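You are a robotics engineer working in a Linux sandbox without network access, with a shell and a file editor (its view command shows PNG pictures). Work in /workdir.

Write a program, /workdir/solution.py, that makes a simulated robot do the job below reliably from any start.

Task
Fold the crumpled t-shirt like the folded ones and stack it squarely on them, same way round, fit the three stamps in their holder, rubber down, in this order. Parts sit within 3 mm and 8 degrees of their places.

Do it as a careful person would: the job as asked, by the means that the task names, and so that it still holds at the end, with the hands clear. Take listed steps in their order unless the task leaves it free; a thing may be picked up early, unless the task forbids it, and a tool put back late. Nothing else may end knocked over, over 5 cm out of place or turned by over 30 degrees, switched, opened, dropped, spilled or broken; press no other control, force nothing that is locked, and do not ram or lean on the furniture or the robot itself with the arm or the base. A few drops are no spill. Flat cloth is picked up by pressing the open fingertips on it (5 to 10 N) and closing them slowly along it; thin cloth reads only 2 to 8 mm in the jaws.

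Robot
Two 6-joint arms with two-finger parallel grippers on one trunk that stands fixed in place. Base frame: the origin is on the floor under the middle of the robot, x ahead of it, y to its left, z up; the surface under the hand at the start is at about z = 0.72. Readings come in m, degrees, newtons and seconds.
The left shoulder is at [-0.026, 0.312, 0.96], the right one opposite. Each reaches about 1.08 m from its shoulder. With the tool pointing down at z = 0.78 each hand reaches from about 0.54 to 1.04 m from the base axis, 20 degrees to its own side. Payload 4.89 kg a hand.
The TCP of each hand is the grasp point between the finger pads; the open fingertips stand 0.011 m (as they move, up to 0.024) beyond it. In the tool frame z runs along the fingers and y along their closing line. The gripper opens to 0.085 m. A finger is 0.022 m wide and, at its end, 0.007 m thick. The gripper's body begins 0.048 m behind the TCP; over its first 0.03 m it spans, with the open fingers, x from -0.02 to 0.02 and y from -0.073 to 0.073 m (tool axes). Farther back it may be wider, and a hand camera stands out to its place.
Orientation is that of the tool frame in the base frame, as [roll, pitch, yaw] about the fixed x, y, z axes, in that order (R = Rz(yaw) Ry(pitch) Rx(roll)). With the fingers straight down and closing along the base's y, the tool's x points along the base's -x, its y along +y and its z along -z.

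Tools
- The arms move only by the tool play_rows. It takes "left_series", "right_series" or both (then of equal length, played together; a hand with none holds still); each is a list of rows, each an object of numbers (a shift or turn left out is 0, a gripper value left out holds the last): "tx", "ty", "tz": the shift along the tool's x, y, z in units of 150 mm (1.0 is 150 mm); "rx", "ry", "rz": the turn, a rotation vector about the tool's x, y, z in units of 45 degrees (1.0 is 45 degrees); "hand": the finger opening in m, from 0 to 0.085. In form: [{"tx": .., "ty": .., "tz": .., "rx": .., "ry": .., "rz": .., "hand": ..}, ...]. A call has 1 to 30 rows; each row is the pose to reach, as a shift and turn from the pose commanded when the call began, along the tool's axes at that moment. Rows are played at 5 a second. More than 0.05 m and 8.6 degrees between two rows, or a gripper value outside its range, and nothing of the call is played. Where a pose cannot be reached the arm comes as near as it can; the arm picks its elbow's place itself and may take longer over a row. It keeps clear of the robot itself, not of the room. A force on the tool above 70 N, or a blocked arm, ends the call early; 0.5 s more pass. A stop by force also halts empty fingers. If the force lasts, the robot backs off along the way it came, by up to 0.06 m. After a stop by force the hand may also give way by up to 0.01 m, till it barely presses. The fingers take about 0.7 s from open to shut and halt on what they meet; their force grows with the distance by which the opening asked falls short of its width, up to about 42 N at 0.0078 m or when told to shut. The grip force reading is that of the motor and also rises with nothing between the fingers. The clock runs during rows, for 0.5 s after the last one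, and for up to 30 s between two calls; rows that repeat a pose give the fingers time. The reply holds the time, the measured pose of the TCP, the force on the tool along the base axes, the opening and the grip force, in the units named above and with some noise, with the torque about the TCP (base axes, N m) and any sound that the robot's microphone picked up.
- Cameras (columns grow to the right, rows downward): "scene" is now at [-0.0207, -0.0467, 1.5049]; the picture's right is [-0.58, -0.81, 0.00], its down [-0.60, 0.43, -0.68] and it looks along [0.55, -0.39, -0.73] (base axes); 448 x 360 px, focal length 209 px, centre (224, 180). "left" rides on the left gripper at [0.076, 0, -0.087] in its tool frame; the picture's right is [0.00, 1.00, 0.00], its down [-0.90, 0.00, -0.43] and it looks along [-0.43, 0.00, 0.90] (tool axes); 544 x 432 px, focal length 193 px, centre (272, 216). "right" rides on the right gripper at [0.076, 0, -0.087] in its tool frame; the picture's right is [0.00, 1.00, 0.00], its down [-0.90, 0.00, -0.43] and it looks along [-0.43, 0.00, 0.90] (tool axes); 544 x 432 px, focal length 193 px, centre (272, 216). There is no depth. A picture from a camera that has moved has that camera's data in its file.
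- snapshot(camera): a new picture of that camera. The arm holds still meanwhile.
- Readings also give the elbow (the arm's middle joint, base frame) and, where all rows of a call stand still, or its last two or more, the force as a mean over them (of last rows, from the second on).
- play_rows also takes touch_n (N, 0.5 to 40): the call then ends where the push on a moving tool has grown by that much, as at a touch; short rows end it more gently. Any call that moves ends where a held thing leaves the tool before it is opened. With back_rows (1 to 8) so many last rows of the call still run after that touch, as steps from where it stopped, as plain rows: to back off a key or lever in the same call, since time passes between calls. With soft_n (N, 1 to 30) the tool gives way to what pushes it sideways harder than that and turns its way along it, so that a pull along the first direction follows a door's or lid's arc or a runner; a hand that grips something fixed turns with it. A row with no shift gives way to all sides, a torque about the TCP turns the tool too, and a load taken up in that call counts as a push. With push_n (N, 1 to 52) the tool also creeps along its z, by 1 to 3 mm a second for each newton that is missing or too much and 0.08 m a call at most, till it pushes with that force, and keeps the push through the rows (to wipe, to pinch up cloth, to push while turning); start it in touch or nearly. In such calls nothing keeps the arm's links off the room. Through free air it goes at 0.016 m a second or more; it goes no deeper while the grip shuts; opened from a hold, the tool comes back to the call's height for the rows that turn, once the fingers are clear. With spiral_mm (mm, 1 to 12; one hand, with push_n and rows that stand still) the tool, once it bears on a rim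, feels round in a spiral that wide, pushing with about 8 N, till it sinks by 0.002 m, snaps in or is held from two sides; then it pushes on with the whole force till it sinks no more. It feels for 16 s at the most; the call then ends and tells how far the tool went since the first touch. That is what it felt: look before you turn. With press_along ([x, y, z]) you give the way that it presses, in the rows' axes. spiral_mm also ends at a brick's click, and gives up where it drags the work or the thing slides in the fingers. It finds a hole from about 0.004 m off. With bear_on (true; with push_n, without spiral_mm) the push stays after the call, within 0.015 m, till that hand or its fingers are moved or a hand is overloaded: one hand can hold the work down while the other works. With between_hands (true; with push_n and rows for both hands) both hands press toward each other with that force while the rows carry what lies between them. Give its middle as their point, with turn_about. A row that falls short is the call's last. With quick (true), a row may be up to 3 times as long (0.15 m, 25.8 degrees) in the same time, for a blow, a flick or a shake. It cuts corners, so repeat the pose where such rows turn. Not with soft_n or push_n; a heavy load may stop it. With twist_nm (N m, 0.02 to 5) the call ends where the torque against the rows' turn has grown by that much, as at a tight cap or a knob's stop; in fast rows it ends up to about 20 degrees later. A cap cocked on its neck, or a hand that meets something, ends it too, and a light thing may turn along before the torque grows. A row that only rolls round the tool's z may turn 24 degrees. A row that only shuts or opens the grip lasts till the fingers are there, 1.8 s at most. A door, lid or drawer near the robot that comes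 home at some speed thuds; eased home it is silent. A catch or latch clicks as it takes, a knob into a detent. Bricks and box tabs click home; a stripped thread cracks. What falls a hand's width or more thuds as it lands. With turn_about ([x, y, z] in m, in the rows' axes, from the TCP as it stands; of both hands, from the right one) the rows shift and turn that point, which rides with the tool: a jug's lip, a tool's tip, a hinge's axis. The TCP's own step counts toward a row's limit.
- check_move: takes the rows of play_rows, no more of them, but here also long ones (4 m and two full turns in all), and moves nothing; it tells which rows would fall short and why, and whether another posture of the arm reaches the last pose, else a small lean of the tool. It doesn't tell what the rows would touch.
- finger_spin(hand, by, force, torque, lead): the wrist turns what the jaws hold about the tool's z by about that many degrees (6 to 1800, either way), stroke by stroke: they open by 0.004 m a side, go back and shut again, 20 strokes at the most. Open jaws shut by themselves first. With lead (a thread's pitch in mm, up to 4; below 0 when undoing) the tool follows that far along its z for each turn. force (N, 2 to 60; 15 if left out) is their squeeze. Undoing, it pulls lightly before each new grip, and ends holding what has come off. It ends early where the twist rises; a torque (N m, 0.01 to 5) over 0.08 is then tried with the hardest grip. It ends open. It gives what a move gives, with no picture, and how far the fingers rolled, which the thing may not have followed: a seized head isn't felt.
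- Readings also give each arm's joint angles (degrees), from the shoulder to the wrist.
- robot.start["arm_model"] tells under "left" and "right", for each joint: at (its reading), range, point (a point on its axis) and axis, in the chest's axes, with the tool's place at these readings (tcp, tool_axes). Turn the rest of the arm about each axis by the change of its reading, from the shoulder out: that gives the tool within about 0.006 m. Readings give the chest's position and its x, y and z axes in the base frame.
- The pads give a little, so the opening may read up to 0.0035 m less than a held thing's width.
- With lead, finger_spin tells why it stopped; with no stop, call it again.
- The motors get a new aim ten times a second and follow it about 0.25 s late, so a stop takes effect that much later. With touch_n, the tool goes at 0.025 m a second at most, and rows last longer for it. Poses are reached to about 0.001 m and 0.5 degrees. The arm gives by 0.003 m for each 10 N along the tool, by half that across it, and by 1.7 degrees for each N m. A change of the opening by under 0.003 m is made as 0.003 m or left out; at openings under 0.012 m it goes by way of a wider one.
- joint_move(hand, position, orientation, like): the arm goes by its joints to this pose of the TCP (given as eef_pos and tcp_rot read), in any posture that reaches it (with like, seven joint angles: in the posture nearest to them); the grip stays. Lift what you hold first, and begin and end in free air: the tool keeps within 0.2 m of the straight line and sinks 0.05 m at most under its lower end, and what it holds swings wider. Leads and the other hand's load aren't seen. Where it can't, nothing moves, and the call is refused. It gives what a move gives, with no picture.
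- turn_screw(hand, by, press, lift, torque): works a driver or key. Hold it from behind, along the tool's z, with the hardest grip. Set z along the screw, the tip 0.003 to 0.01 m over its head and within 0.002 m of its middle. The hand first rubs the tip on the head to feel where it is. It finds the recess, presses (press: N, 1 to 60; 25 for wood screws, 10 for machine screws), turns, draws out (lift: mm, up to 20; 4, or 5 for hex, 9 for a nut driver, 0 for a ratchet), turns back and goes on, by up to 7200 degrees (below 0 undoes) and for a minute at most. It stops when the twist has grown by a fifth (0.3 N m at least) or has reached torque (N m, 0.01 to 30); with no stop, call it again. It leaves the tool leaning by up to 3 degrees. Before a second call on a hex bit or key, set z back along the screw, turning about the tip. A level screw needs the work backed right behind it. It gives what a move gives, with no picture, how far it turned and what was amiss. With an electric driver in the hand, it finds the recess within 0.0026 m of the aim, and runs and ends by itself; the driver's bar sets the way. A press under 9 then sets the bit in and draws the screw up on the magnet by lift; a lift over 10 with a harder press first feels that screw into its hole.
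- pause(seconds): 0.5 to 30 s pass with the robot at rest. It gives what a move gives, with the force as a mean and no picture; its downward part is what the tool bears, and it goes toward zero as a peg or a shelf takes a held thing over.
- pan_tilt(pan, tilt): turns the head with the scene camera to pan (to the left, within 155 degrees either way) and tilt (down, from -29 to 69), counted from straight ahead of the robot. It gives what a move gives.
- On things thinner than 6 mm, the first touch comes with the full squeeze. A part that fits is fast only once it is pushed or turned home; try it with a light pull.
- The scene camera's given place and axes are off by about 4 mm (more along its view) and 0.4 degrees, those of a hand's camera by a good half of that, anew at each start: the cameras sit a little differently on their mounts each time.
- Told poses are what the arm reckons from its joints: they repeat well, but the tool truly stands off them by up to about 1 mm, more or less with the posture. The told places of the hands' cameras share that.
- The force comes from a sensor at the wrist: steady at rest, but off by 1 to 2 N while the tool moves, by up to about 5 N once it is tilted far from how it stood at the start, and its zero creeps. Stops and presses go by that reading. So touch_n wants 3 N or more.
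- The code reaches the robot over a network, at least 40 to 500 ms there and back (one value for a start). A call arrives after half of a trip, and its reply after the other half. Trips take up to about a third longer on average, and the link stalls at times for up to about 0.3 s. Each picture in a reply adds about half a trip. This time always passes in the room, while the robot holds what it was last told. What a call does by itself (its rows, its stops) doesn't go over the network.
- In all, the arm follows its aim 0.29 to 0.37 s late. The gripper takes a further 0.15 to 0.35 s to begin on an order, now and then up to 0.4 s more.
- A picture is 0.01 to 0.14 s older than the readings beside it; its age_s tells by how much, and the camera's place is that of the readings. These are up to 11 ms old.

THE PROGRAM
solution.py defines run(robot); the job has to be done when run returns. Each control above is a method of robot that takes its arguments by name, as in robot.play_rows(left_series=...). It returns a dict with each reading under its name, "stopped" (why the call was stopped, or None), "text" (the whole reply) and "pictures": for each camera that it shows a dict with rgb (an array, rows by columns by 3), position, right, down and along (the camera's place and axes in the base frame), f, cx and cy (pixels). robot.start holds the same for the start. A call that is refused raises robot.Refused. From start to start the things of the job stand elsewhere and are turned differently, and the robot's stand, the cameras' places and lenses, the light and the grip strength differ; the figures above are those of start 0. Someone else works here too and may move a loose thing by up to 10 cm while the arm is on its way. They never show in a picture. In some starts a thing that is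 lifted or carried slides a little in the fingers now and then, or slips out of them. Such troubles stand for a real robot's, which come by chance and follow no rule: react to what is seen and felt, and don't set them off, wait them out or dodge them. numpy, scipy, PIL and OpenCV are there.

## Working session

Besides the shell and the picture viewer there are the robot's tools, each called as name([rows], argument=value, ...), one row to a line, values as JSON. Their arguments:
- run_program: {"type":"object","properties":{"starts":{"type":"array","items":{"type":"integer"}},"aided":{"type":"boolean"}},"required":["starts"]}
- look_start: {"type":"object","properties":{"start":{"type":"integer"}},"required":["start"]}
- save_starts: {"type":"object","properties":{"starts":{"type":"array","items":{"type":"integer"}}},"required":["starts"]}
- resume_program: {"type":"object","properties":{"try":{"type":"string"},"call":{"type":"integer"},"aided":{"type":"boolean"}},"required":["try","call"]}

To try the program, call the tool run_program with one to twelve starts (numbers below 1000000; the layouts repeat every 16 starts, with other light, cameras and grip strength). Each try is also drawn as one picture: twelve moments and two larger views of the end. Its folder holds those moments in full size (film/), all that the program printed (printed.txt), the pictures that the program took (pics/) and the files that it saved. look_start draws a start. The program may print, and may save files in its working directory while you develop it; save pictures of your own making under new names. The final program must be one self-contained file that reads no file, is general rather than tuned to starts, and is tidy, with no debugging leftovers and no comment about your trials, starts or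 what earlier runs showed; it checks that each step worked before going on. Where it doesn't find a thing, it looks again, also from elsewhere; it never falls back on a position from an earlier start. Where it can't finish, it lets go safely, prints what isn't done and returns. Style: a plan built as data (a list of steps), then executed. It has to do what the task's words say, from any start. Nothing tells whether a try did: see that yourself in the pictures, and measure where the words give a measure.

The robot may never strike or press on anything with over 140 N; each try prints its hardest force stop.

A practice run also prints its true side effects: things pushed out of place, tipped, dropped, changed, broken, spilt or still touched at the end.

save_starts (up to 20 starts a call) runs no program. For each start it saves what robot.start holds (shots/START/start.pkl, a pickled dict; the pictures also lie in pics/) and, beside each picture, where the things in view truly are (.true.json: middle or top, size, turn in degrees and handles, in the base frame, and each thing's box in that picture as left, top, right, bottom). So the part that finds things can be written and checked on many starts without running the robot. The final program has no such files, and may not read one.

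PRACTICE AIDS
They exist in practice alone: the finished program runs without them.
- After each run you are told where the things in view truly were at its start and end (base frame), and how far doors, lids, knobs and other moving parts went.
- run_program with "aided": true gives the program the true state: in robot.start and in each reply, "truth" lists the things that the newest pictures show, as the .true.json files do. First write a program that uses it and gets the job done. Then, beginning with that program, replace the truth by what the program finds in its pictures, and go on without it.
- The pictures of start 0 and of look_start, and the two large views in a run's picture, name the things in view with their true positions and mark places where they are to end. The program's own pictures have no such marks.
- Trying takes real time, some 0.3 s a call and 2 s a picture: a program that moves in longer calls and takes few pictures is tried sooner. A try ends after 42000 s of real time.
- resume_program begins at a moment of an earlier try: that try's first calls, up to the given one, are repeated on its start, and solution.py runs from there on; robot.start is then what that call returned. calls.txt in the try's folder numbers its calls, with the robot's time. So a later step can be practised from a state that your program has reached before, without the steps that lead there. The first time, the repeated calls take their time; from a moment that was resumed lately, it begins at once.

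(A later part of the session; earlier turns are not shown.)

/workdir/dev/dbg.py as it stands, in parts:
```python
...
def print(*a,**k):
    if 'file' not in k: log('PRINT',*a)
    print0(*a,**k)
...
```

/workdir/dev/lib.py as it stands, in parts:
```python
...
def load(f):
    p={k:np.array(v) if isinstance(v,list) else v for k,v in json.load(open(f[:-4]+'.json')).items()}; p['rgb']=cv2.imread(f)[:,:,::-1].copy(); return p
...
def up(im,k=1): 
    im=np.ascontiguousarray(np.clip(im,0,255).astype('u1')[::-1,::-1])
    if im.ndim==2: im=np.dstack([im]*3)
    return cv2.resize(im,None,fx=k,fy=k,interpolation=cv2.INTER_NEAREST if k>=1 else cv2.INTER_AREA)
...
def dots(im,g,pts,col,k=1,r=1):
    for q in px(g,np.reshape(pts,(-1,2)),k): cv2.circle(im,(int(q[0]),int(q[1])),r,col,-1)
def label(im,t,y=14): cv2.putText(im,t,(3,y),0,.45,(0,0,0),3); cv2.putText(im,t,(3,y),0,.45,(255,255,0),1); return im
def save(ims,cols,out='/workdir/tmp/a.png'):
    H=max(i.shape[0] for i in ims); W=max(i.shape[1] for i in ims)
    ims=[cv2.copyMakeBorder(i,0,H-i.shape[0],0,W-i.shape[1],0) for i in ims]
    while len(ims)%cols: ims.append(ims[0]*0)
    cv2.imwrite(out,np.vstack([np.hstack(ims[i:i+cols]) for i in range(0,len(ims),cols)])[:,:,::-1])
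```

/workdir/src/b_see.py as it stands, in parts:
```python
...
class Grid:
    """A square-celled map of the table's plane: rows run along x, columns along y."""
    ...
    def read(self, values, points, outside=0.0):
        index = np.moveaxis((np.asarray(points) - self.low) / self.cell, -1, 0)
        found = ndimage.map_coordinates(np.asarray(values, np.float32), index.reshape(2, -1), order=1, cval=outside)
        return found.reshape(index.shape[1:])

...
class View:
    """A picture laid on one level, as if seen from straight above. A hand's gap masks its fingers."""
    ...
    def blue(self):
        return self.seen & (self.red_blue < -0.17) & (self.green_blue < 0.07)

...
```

View /workdir/tmp/a.png

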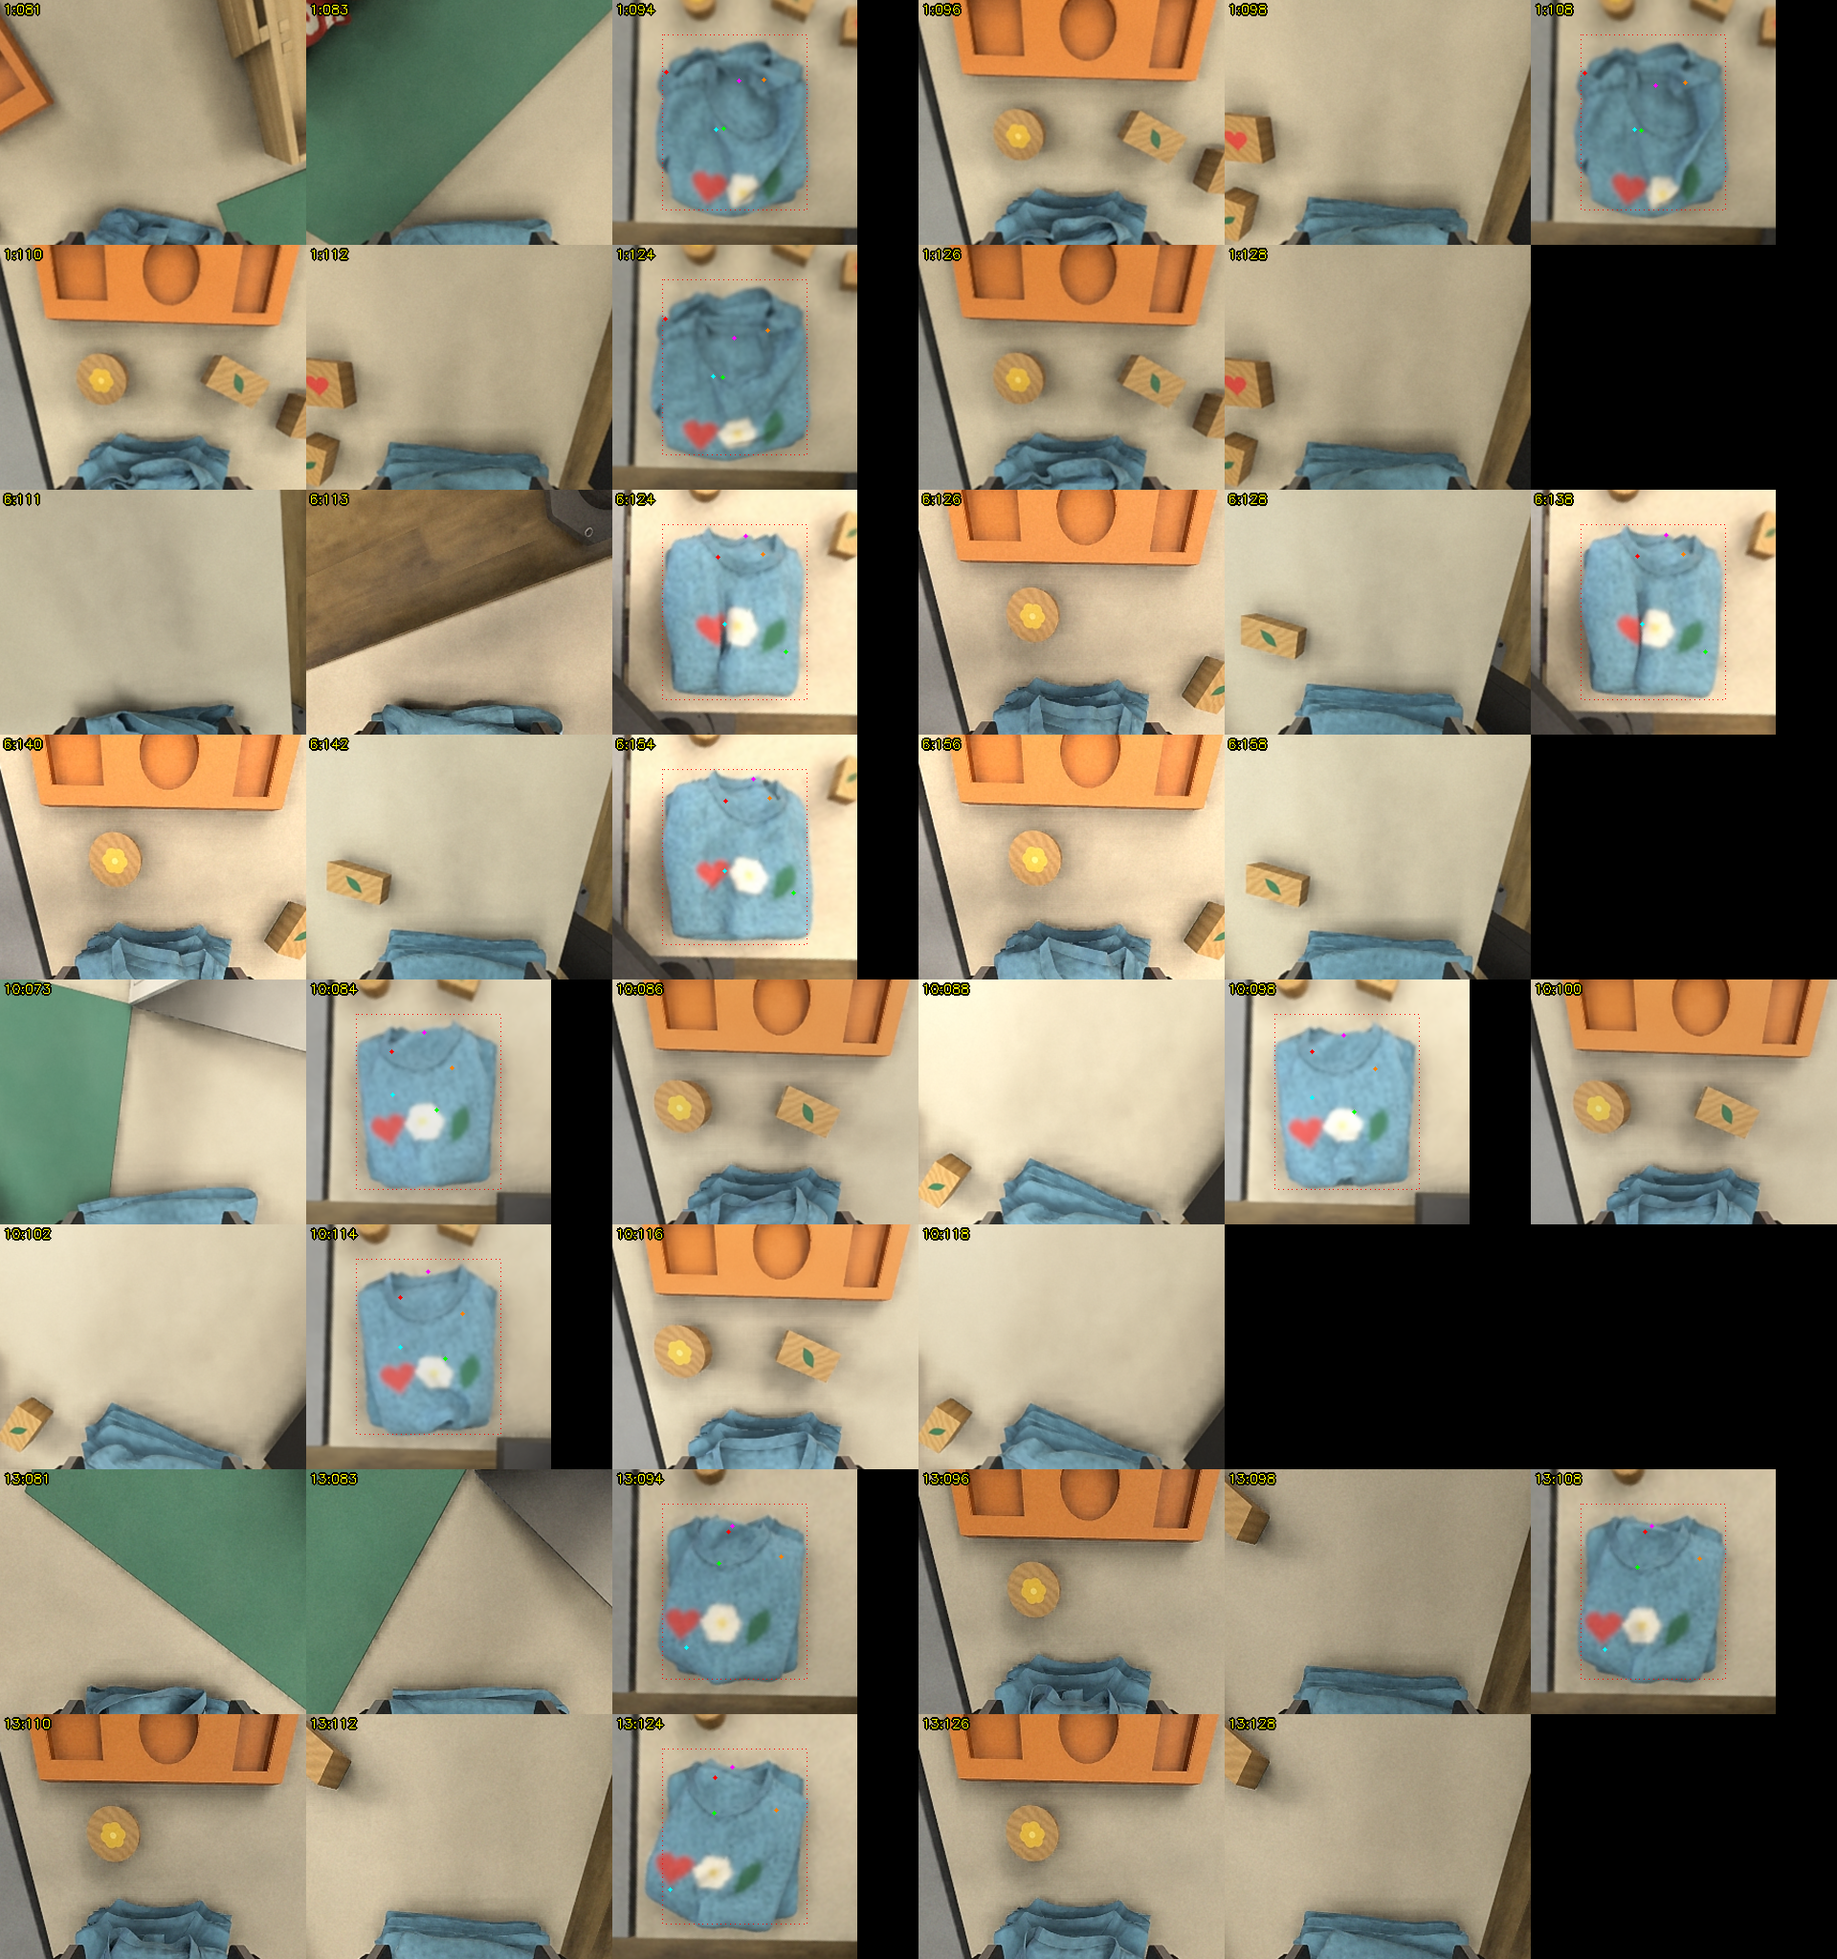

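```bash
cd /workdir && cat > dev/zoom.py <<'E'
# zoom.py run:start:n ... : large top views with truth z
exec(open('/workdir/dev/lib.py').read())
ims=[]; K=float(os.environ.get('K',.0013)); H=float(os.environ.get('H',.3))
for a in sys.argv[1:]:
    r,L,n=a.split(':'); f=glob.glob(f'/workdir/runs/{int(r):03d}_*start{L}/s{int(n):03d}*png')[0]; p=load(f)
    c=(p['own'][:,:2].max(0)+p['own'][:,:2].min(0))/2; g=Grid(c-H,c+H,K); v=View(p,g,.728)
    if os.environ.get('C',1): m=v.blue(); mu=v.rgb[m].mean(0); im=up((v.rgb-mu)*2.2+(110,140,160))
    for q,col in zip(p['own'],((255,0,0),(255,128,0),(0,255,0),(0,255,255),(255,0,255))): dots(im,g,q[:2],col,1,2)
    ims.append(label(label(im,a),' '.join('%.0f'%(z*1000-720) for z in p['own'][:,2]),30))
save(ims,int(os.environ.get('N',4)))
E
python dev/zoom.py 14:0:47 14:1:47 14:13:47 14:10:47 14:6:47 14:6:56 14:6:85 12:1:47 12:6:47 12:10:47 12:13:48 14:1:38 && echo ok
```

```text
ok
```

View /workdir/tmp/a.png

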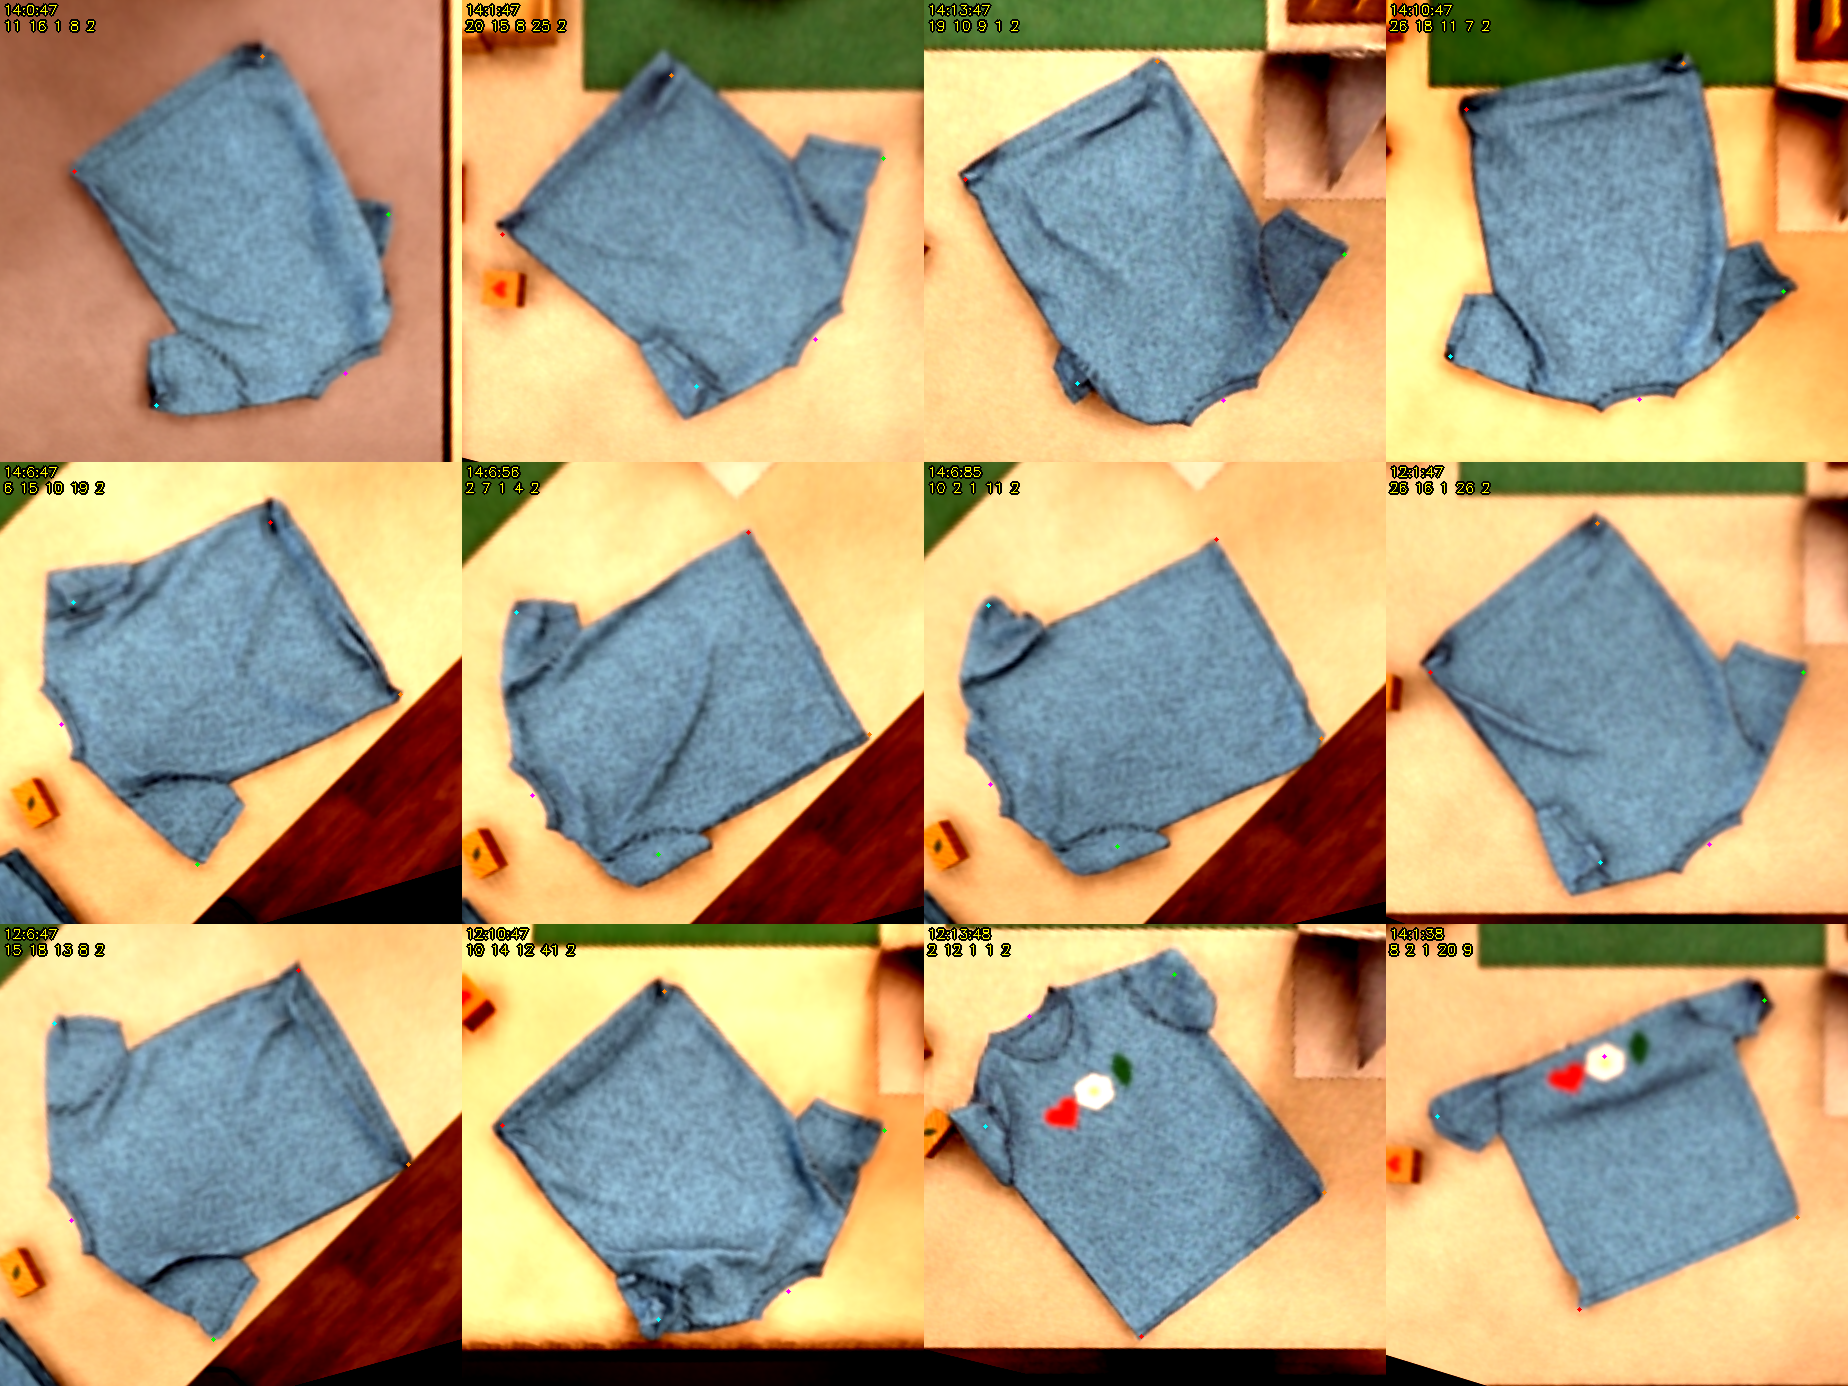

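```bash
cd /workdir && grep -E '^(5[5-9]|6[0-4]) ' runs/014_start0/log.txt | cut -c1-200; grep -A3 -E '^(12[5-8]) ' runs/014_start0/log.txt | cut -c1-420 | head -12; for L in 1 6 10 13; do grep -E ' pinch .*push_n' runs/014_start$L/log.txt | grep -oE ' g[0-9.]+' | tr -d '\n'; echo; grep -E 'check_cloth_unmoved \[' runs/014_start$L/log.txt | grep -oE '\[.*\]' | tr -d '\n'; echo; grep -E 'packet|BODY' runs/014_start$L/log.txt | grep -E 'lies_ready|packet' | cut -c4-100; done
```

```text
55 snap left find_shirt-look 0.77 0.762
56 pinch left=15 right=15 real 11 t 155.4  l [0.1697, 0.7893, 1.1998] F[0.5, 0.4, 0.1] g0.0851/0.0 r [0.5947, 0.1207, 0.7975] F[-0.6, 0.2, 0.4] g0.0403/0.0
57 pinch right=4 real 33 t 158.2  r [0.5967, 0.1206, 0.7471] F[-0.5, -0.4, 1.3] g0.0403/0.0
58 snap right pinch-check_cloth_unmoved 0.78 0.762
59 pinch right=8 push_=6 real 60 t 161.3  r [0.5857, 0.1371, 0.7471] F[1.0, -1.5, 5.4] g0.0/33.0
60 pinch right=4 real 60 t 164.0  r [0.5912, 0.1266, 0.7463] F[-0.4, -0.1, 0.8] g0.0399/0.1
61 pinch right=8 push_=6 real 57 t 166.6  r [0.5798, 0.1432, 0.745] F[-0.2, -1.7, 6.7] g0.0/33.2
62 pinch right=4 real 46 t 169.4  r [0.5867, 0.1335, 0.7464] F[-0.6, -0.3, 0.5] g0.0399/0.0
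63 pinch right=8 push_=6 real 30 t 172.0  r [0.5755, 0.1495, 0.744] F[1.7, -2.0, 5.2] g0.0/31.3
64 release right=5 real 45 t 174.8  r [0.5763, 0.1479, 0.8336] F[-0.2, 0.5, 0.4] g0.0201/0.1
125 pinch left=8 right=8 push_=6 real 64 t 336.3  l [0.5824, 0.6457, 0.7474] F[0.6, 2.3, 5.3] g0.0036/41.6 r [0.4158, 0.2424, 0.7459] F[-1.4, -2.0, 7.1] g0.0023/41.2
126 carry left=7 right=7 real 76 t 339.0  l [0.5756, 0.6293, 1.1327] F[0.4, 0.5, -0.2] g0.0036/41.8 r [0.422, 0.2449, 1.13] F[-1.1, 1.1, 0.9] g0.0023/41.9
127 pull_taut left=11 right=11 touch=3 real 96 t 342.9 STOP 9 (left hand): touch l [0.5997, 0.688, 1.1326] F[-0.9, -2.0, -0.3] g0.0036/41.4 r [0.3977, 0.186, 1.1286] F[-0.5, 3.3, 1.0] g0.0023/41.7
128 carry left=12 right=12 real 66 t 346.4  l [0.6894, 0.229, 1.1085] F[-0.6, 0.9, -0.4] g0.0033/41.8 r [0.1909, 0.2343, 1.1055] F[0.1, 0.9, 1.3] g0.0023/42.2
      ['left hand out of reach, approached as far as the arm can: row 8 (row 8: the arm would meet the other arm; short by 0.048 m and 6.0 degrees)', 'right hand out of reach, approached as far as the arm can: row 8 (row 8: the arm would meet the other arm; short by 0.011 m and 7.0 degrees)']
PRINT spread the shirt out on its face: a move ended early (out of reach)
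129 let_go left=26 right=26 real 146 t 353.6  l [0.5816, 0.645, 0.7526] F[0.0, 0.7, 0.5] g0.0033/41.7 r [0.415, 0.2441, 0.7528] F[-0.4, 0.6, 1.0] g0.0023/41.8

[0.36 0.  ][0. 0.][0. 0.][0. 0.][0. 0.][0. 0.][0. 0.][0.09 0.  ]
 find_pile packet 1.00 [0.442 0.605 1.085] area 0.0347 cpu 0.0
 lies_ready find ['BODY'] 1.00 [   0.407    0.018 -130.736] area 0.92 print False cpu 1.1
 is_packet packet None cpu 0.0
 is_packet packet 0.96 [ 0.708  0.34  44.4  ] area 0.0355 cpu 0.0
 is_packet packet 0.96 [ 0.708  0.34  44.4  ] area 0.0355 cpu 0.0
 stack_shirt packet 0.96 [ 0.708  0.34  44.4  ] area 0.0355 cpu 0.0
 find_pile packet 1.00 [0.442 0.606 1.4  ] area 0.0347 cpu 0.0
 carry_to_pile packet 0.96 [ 0.708  0.34  44.4  ] area 0.0355 cpu 0.0
 seen packet 0.87 [ 0.415  0.602 -1.162] area 0.0368 cpu 0.0
 seen packet 0.81 [0.406 0.606 2.034] area 0.0366 cpu 0.0
 seen packet 0.86 [0.407 0.61  3.252] area 0.0379 cpu 0.0

[0. 0.][0. 0.][0. 0.][0.09 0.  ][0. 0.][0. 0.][0. 0.][0. 0.][0. 0.][0. 0.][7.11 0.  ]
 find_pile packet 1.00 [ 0.414  0.281 45.855] area 0.0353 cpu 0.0
 lies_ready find ['BODY'] 0.99 [  0.631   0.149 114.673] area 0.92 print False cpu 1.1
 lies_ready find ['BODY'] 1.00 [  0.61    0.115 119.879] area 0.95 print False cpu 1.2
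 lies_ready find ['BODY'] 0.98 [  0.614   0.122 115.871] area 0.92 print False cpu 1.1
 is_packet packet None cpu 0.0
 is_packet packet 0.95 [  0.821  -0.274 -64.191] area 0.0383 cpu 0.0
 is_packet packet 0.95 [  0.821  -0.274 -64.191] area 0.0383 cpu 0.0
 stack_shirt packet 0.95 [  0.821  -0.274 -64.191] area 0.0383 cpu 0.0
 find_pile packet 1.00 [ 0.415  0.281 45.675] area 0.0352 cpu 0.0
 carry_to_pile packet 0.95 [  0.821  -0.274 -64.191] area 0.0383 cpu 0.0
 seen packet 0.99 [ 0.416  0.28  44.047] area 0.0338 cpu 0.0
 seen packet 0.99 [ 0.418  0.279 43.297] area 0.0342 cpu 0.0
 seen packet 0.98 [ 0.421  0.277 44.592] area 0.0364 cpu 0.0

[0.45 0.  ][0. 0.][0. 0.][0. 0.][0. 0.][0. 0.][0. 0.]
 find_pile packet 1.00 [0.39  0.656 1.157] area 0.0350 cpu 0.0
 lies_ready find ['BODY'] 1.00 [   0.282    0.114 -169.655] area 1.01 print False cpu 1.2
 is_packet packet None cpu 0.0
 is_packet packet 0.97 [ 0.731  0.199 11.14 ] area 0.0405 cpu 0.0
 is_packet packet 0.97 [ 0.731  0.199 11.14 ] area 0.0405 cpu 0.0
 stack_shirt packet 0.97 [ 0.731  0.199 11.14 ] area 0.0405 cpu 0.0
 find_pile packet 1.00 [0.39  0.655 1.435] area 0.0350 cpu 0.0
 carry_to_pile packet 0.97 [ 0.731  0.199 11.14 ] area 0.0405 cpu 0.0
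 seen packet 0.99 [0.387 0.66  3.989] area 0.0330 cpu 0.0
 seen packet 0.99 [0.386 0.66  4.073] area 0.0329 cpu 0.0
 seen packet 0.99 [0.387 0.66  4.367] area 0.0332 cpu 0.0

[0.09 0.  ][0. 0.][0. 0.][0. 0.][0. 0.][0. 0.][0. 0.][0. 0.]
 find_pile packet 1.00 [0.439 0.706 1.119] area 0.0358 cpu 0.0
 lies_ready find ['BODY'] 0.99 [   0.283    0.035 -150.437] area 0.96 print False cpu 1.2
 is_packet packet None cpu 0.0
 is_packet packet 0.95 [ 0.671  0.268 35.528] area 0.0372 cpu 0.0
 is_packet packet 0.95 [ 0.671  0.268 35.528] area 0.0372 cpu 0.0
 stack_shirt packet 0.95 [ 0.671  0.268 35.528] area 0.0372 cpu 0.0
 find_pile packet 1.00 [0.44  0.705 0.805] area 0.0359 cpu 0.0
 carry_to_pile packet 0.95 [ 0.671  0.268 35.528] area 0.0372 cpu 0.0
 seen packet 0.92 [ 0.434  0.701 -2.727] area 0.0347 cpu 0.0
 seen packet 0.95 [ 0.435  0.702 -1.972] area 0.0348 cpu 0.0
 seen packet 0.89 [ 0.431  0.693 -9.201] area 0.0369 cpu 0.0
```

```bash
cd /workdir && K=.0011 H=.25 python dev/zoom.py 14:1:55 14:1:63 14:1:71 14:1:79 14:10:55 14:10:63 14:10:71 14:13:55 14:13:63 14:13:71 14:13:79 14:6:109 && echo ok; grep -E 'fold_over best|lay_flat best' runs/014_start1/log.txt | cut -c1-260;
```

```text
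ok
  # lay_flat best_way 0.029 rtall@6.0:29,rfar@5.0:38 {'left': ([0.33, 0.18, 0.75, -67.25], [0.58, 0.42, 0.75, -40.0, -19.28, -22.98]), 'right': ([0.43, -0.05, 0.75, 112.75], [0.75, 0.24, 0.76, 140.0, 20.5, 15.0])} cpu 0.9
  # fold_over best_way -0.092 apart@0.0:-92,rfar@0.0:-47 {'left': ([0.64, -0.02, 0.75, -131.28], [0.47, 0.13, 0.76, -131.28, 22.54, -19.79]), 'right': ([0.77, 0.24, 0.75, -131.28], [0.69, 0.29, 0.76, -131.28, 35.85, -4.86])} cpu 0.1
  # fold_over best_way 0.041 ltall@0.0:41,lroll@4.0:88 {'left': ([0.64, -0.02, 0.75, -131.28], [0.47, 0.13, 0.76, -131.28, 22.54, -19.79])} cpu 0.0
  # fold_over best_way -0.004 rtall@0.0:-4,ltall@0.0:52 {'left': ([0.74, 0.23, 0.75, 46.83], [0.69, 0.28, 0.76, 46.83, 21.88, -20.53]), 'right': ([0.55, 0.07, 0.75, 46.83], [0.52, 0.1, 0.76, 46.83, 21.88, -20.53])} cpu 0.1
  # fold_over best_way 0.052 ltall@0.0:52,lfar@0.0:202 {'left': ([0.74, 0.23, 0.75, 46.83], [0.69, 0.28, 0.76, 46.83, 21.88, -20.53])} cpu 0.0
  # fold_over best_way 0.037 rtall@4.0:37,ltall@4.0:38 {'right': ([0.36, 0.2, 0.75, 49.86], [0.46, 0.11, 0.76, 49.86, -6.94, 19.34]), 'left': ([0.58, 0.41, 0.75, 49.86], [0.64, 0.35, 0.76, 49.86, -22.94, 19.34])} cpu 0.1
  # fold_over best_way 0.024 rtall@0.2:25,apart@0.0:39 {'right': ([0.49, 0.02, 0.75, 136.22], [0.72, 0.25, 0.77, 136.22, 9.83, 18.28]), 'left': ([0.39, 0.11, 0.75, -43.78], [0.63, 0.38, 0.76, -43.78, -16.42, -57.81])} cpu 0.1
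```

View /workdir/tmp/a.png

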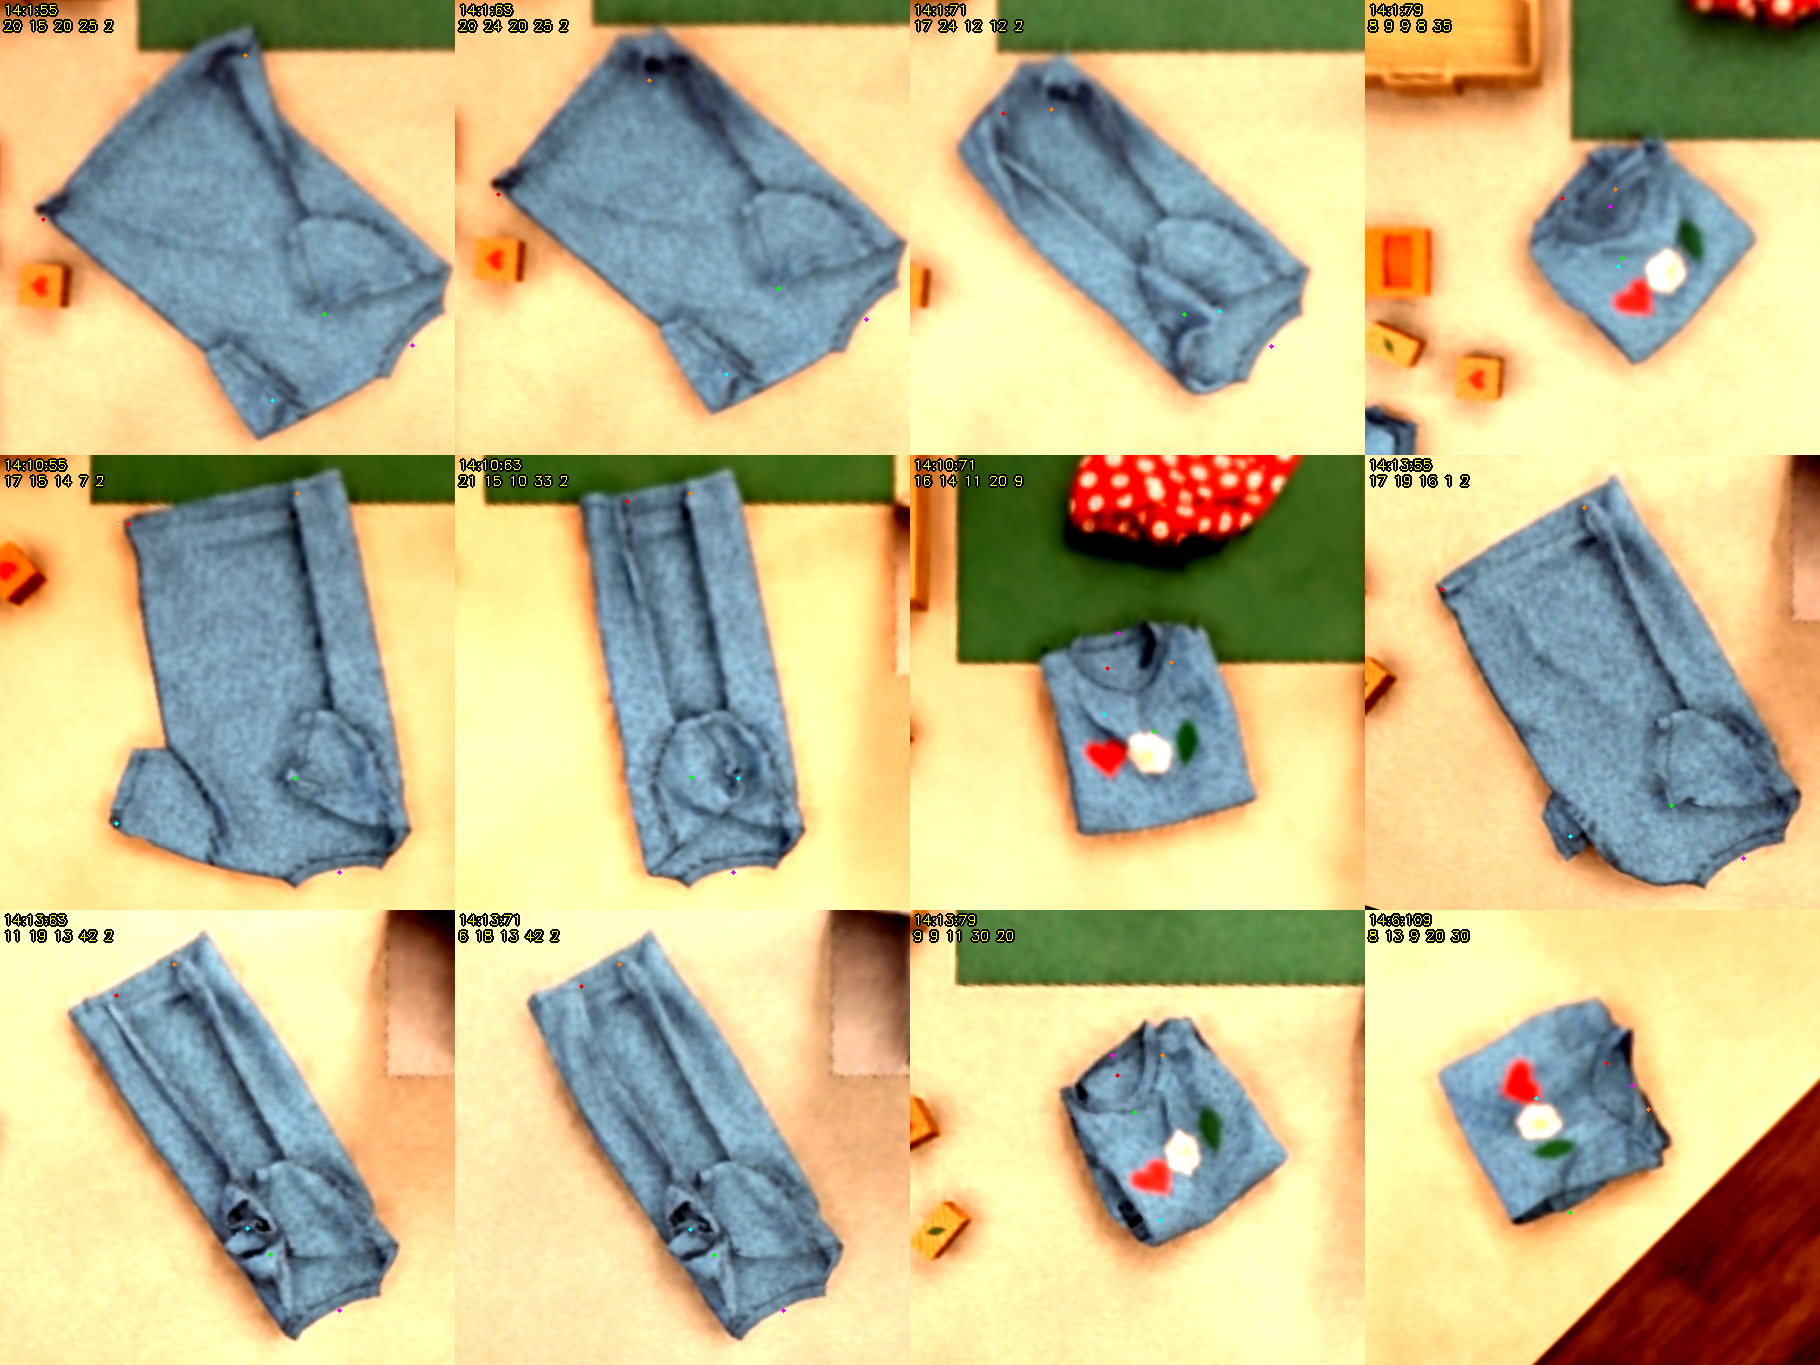

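```bash
cd /workdir && ls runs/014_start10 | grep -v '^s[0-9]\|^true'; python -c "
import cv2,numpy as np
ims=[cv2.imread(f'runs/014_start{L}/film.png') for L in (10,6)]; print(ims[0].shape)
h=ims[0].shape[0]
cv2.imwrite('tmp/a.png',np.vstack([i[int(h*.56):] for i in ims]))" && echo ok
```

```text
calls.txt
film.png
log.txt
printed.txt
solution.py
(1000, 1280, 3)
ok
```

View /workdir/tmp/a.png

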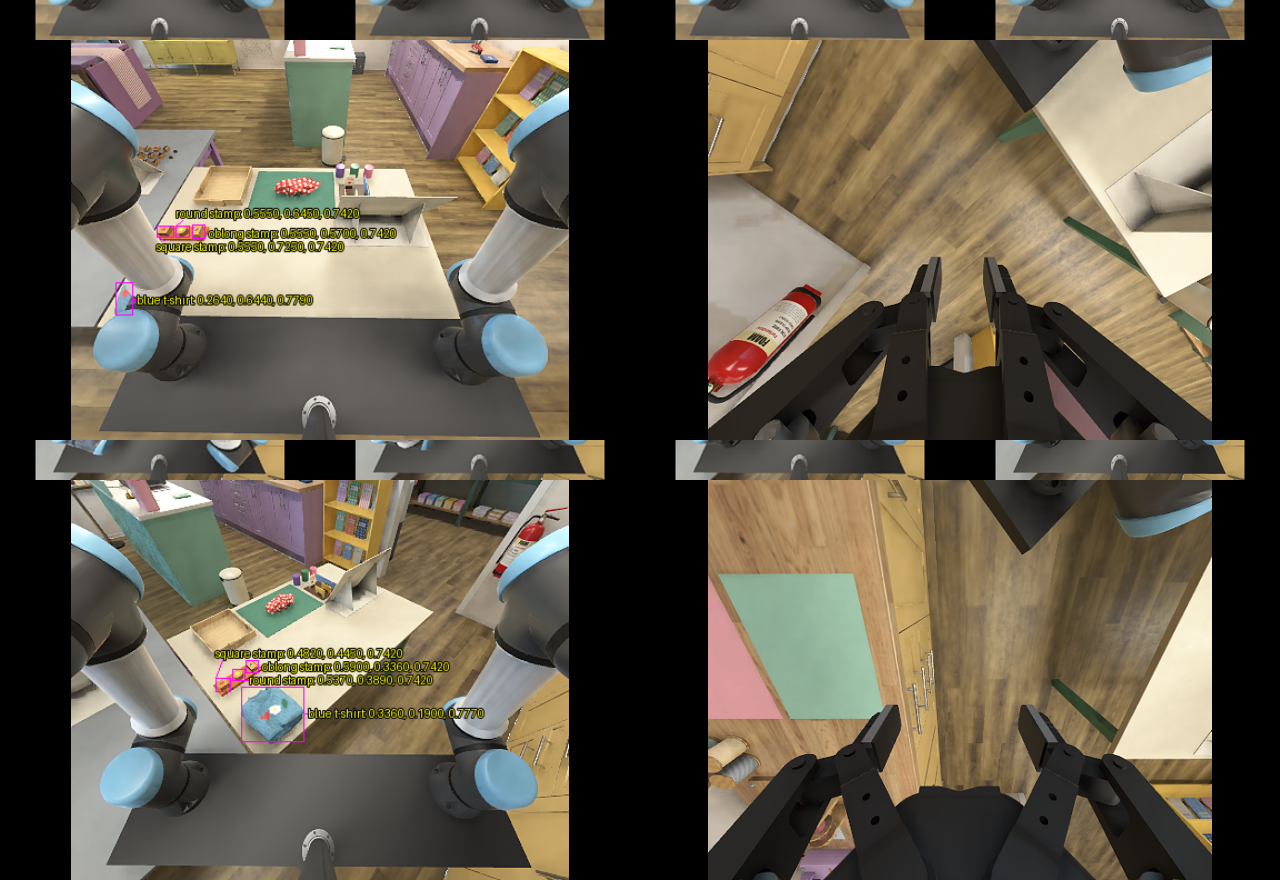

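```bash
cd /workdir && python -c "
import cv2,numpy as np,glob
def g(L,n,box,k):
    im=cv2.imread(glob.glob(f'runs/014_start{L}/s{n:03d}*png')[0]); x,y,w,h=box; return cv2.resize(im[y:y+h,x:x+w],(480,480),interpolation=cv2.INTER_CUBIC)
A=[g(10,84,(172,130,200,200),0),g(10,88,(142,170,260,260),0),g(10,86,(142,170,260,260),0)]
B=[g(10,114,(172,130,200,200),0),g(10,118,(142,170,260,260),0),g(6,158,(142,170,260,260),0)]
cv2.imwrite('tmp/a.png',np.vstack([np.hstack(A),np.hstack(B)]))" && echo ok; grep -E 'stack_shirt .*touch' runs/014_start10/log.txt runs/014_start6/log.txt | cut -c1-170
```

```text
ok
runs/014_start10/log.txt:91 stack_shirt left=7 touch=5 real 73 t 223.7  l [0.2197, 0.6509, 0.802] F[-0.4, -0.6, 3.2] g0.0305/0.4
runs/014_start10/log.txt:93 stack_shirt left=7 touch=5 real 63 t 228.3  l [0.2794, 0.6525, 0.8014] F[0.0, -0.4, 3.4] g0.03/0.1
runs/014_start10/log.txt:95 stack_shirt left=7 touch=5 real 41 t 232.9  l [0.3394, 0.6542, 0.8011] F[-0.1, -0.9, 0.9] g0.03/0.3
runs/014_start10/log.txt:105 stack_shirt left=7 touch=3 real 65 t 250.6  l [0.2197, 0.6512, 0.8019] F[0.3, -0.8, 1.9] g0.0/18.8
runs/014_start10/log.txt:108 stack_shirt left=7 touch=3 real 50 t 257.9  l [0.2793, 0.6524, 0.802] F[0.7, -0.2, 2.6] g0.0/19.1
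runs/014_start10/log.txt:111 stack_shirt left=7 touch=3 real 39 t 266.0  l [0.3401, 0.6541, 0.8011] F[0.0, -0.4, 0.3] g0.0/19.6
runs/014_start6/log.txt:131 stack_shirt left=7 touch=5 real 57 t 307.8  l [0.2966, 0.1588, 0.8024] F[-0.1, 0.8, 3.5] g0.0305/0.8
runs/014_start6/log.txt:133 stack_shirt left=7 touch=5 real 49 t 312.0  l [0.3384, 0.2024, 0.8019] F[0.3, -0.1, 1.8] g0.0305/0.3
runs/014_start6/log.txt:135 stack_shirt left=6 touch=5 real 35 t 316.1  l [0.38, 0.2447, 0.8015] F[0.1, 0.2, 0.8] g0.0305/0.2
runs/014_start6/log.txt:145 stack_shirt left=7 touch=3 real 63 t 334.6  l [0.2966, 0.1593, 0.8011] F[0.2, -0.1, 1.6] g0.0/23.6
runs/014_start6/log.txt:148 stack_shirt left=6 touch=3 real 39 t 341.2  l [0.3376, 0.2017, 0.8016] F[0.5, 0.5, 0.8] g0.0/23.5
runs/014_start6/log.txt:151 stack_shirt left=7 touch=3 real 27 t 348.0  l [0.3802, 0.2444, 0.801] F[0.4, 0.6, 0.2] g0.0/24.7
```

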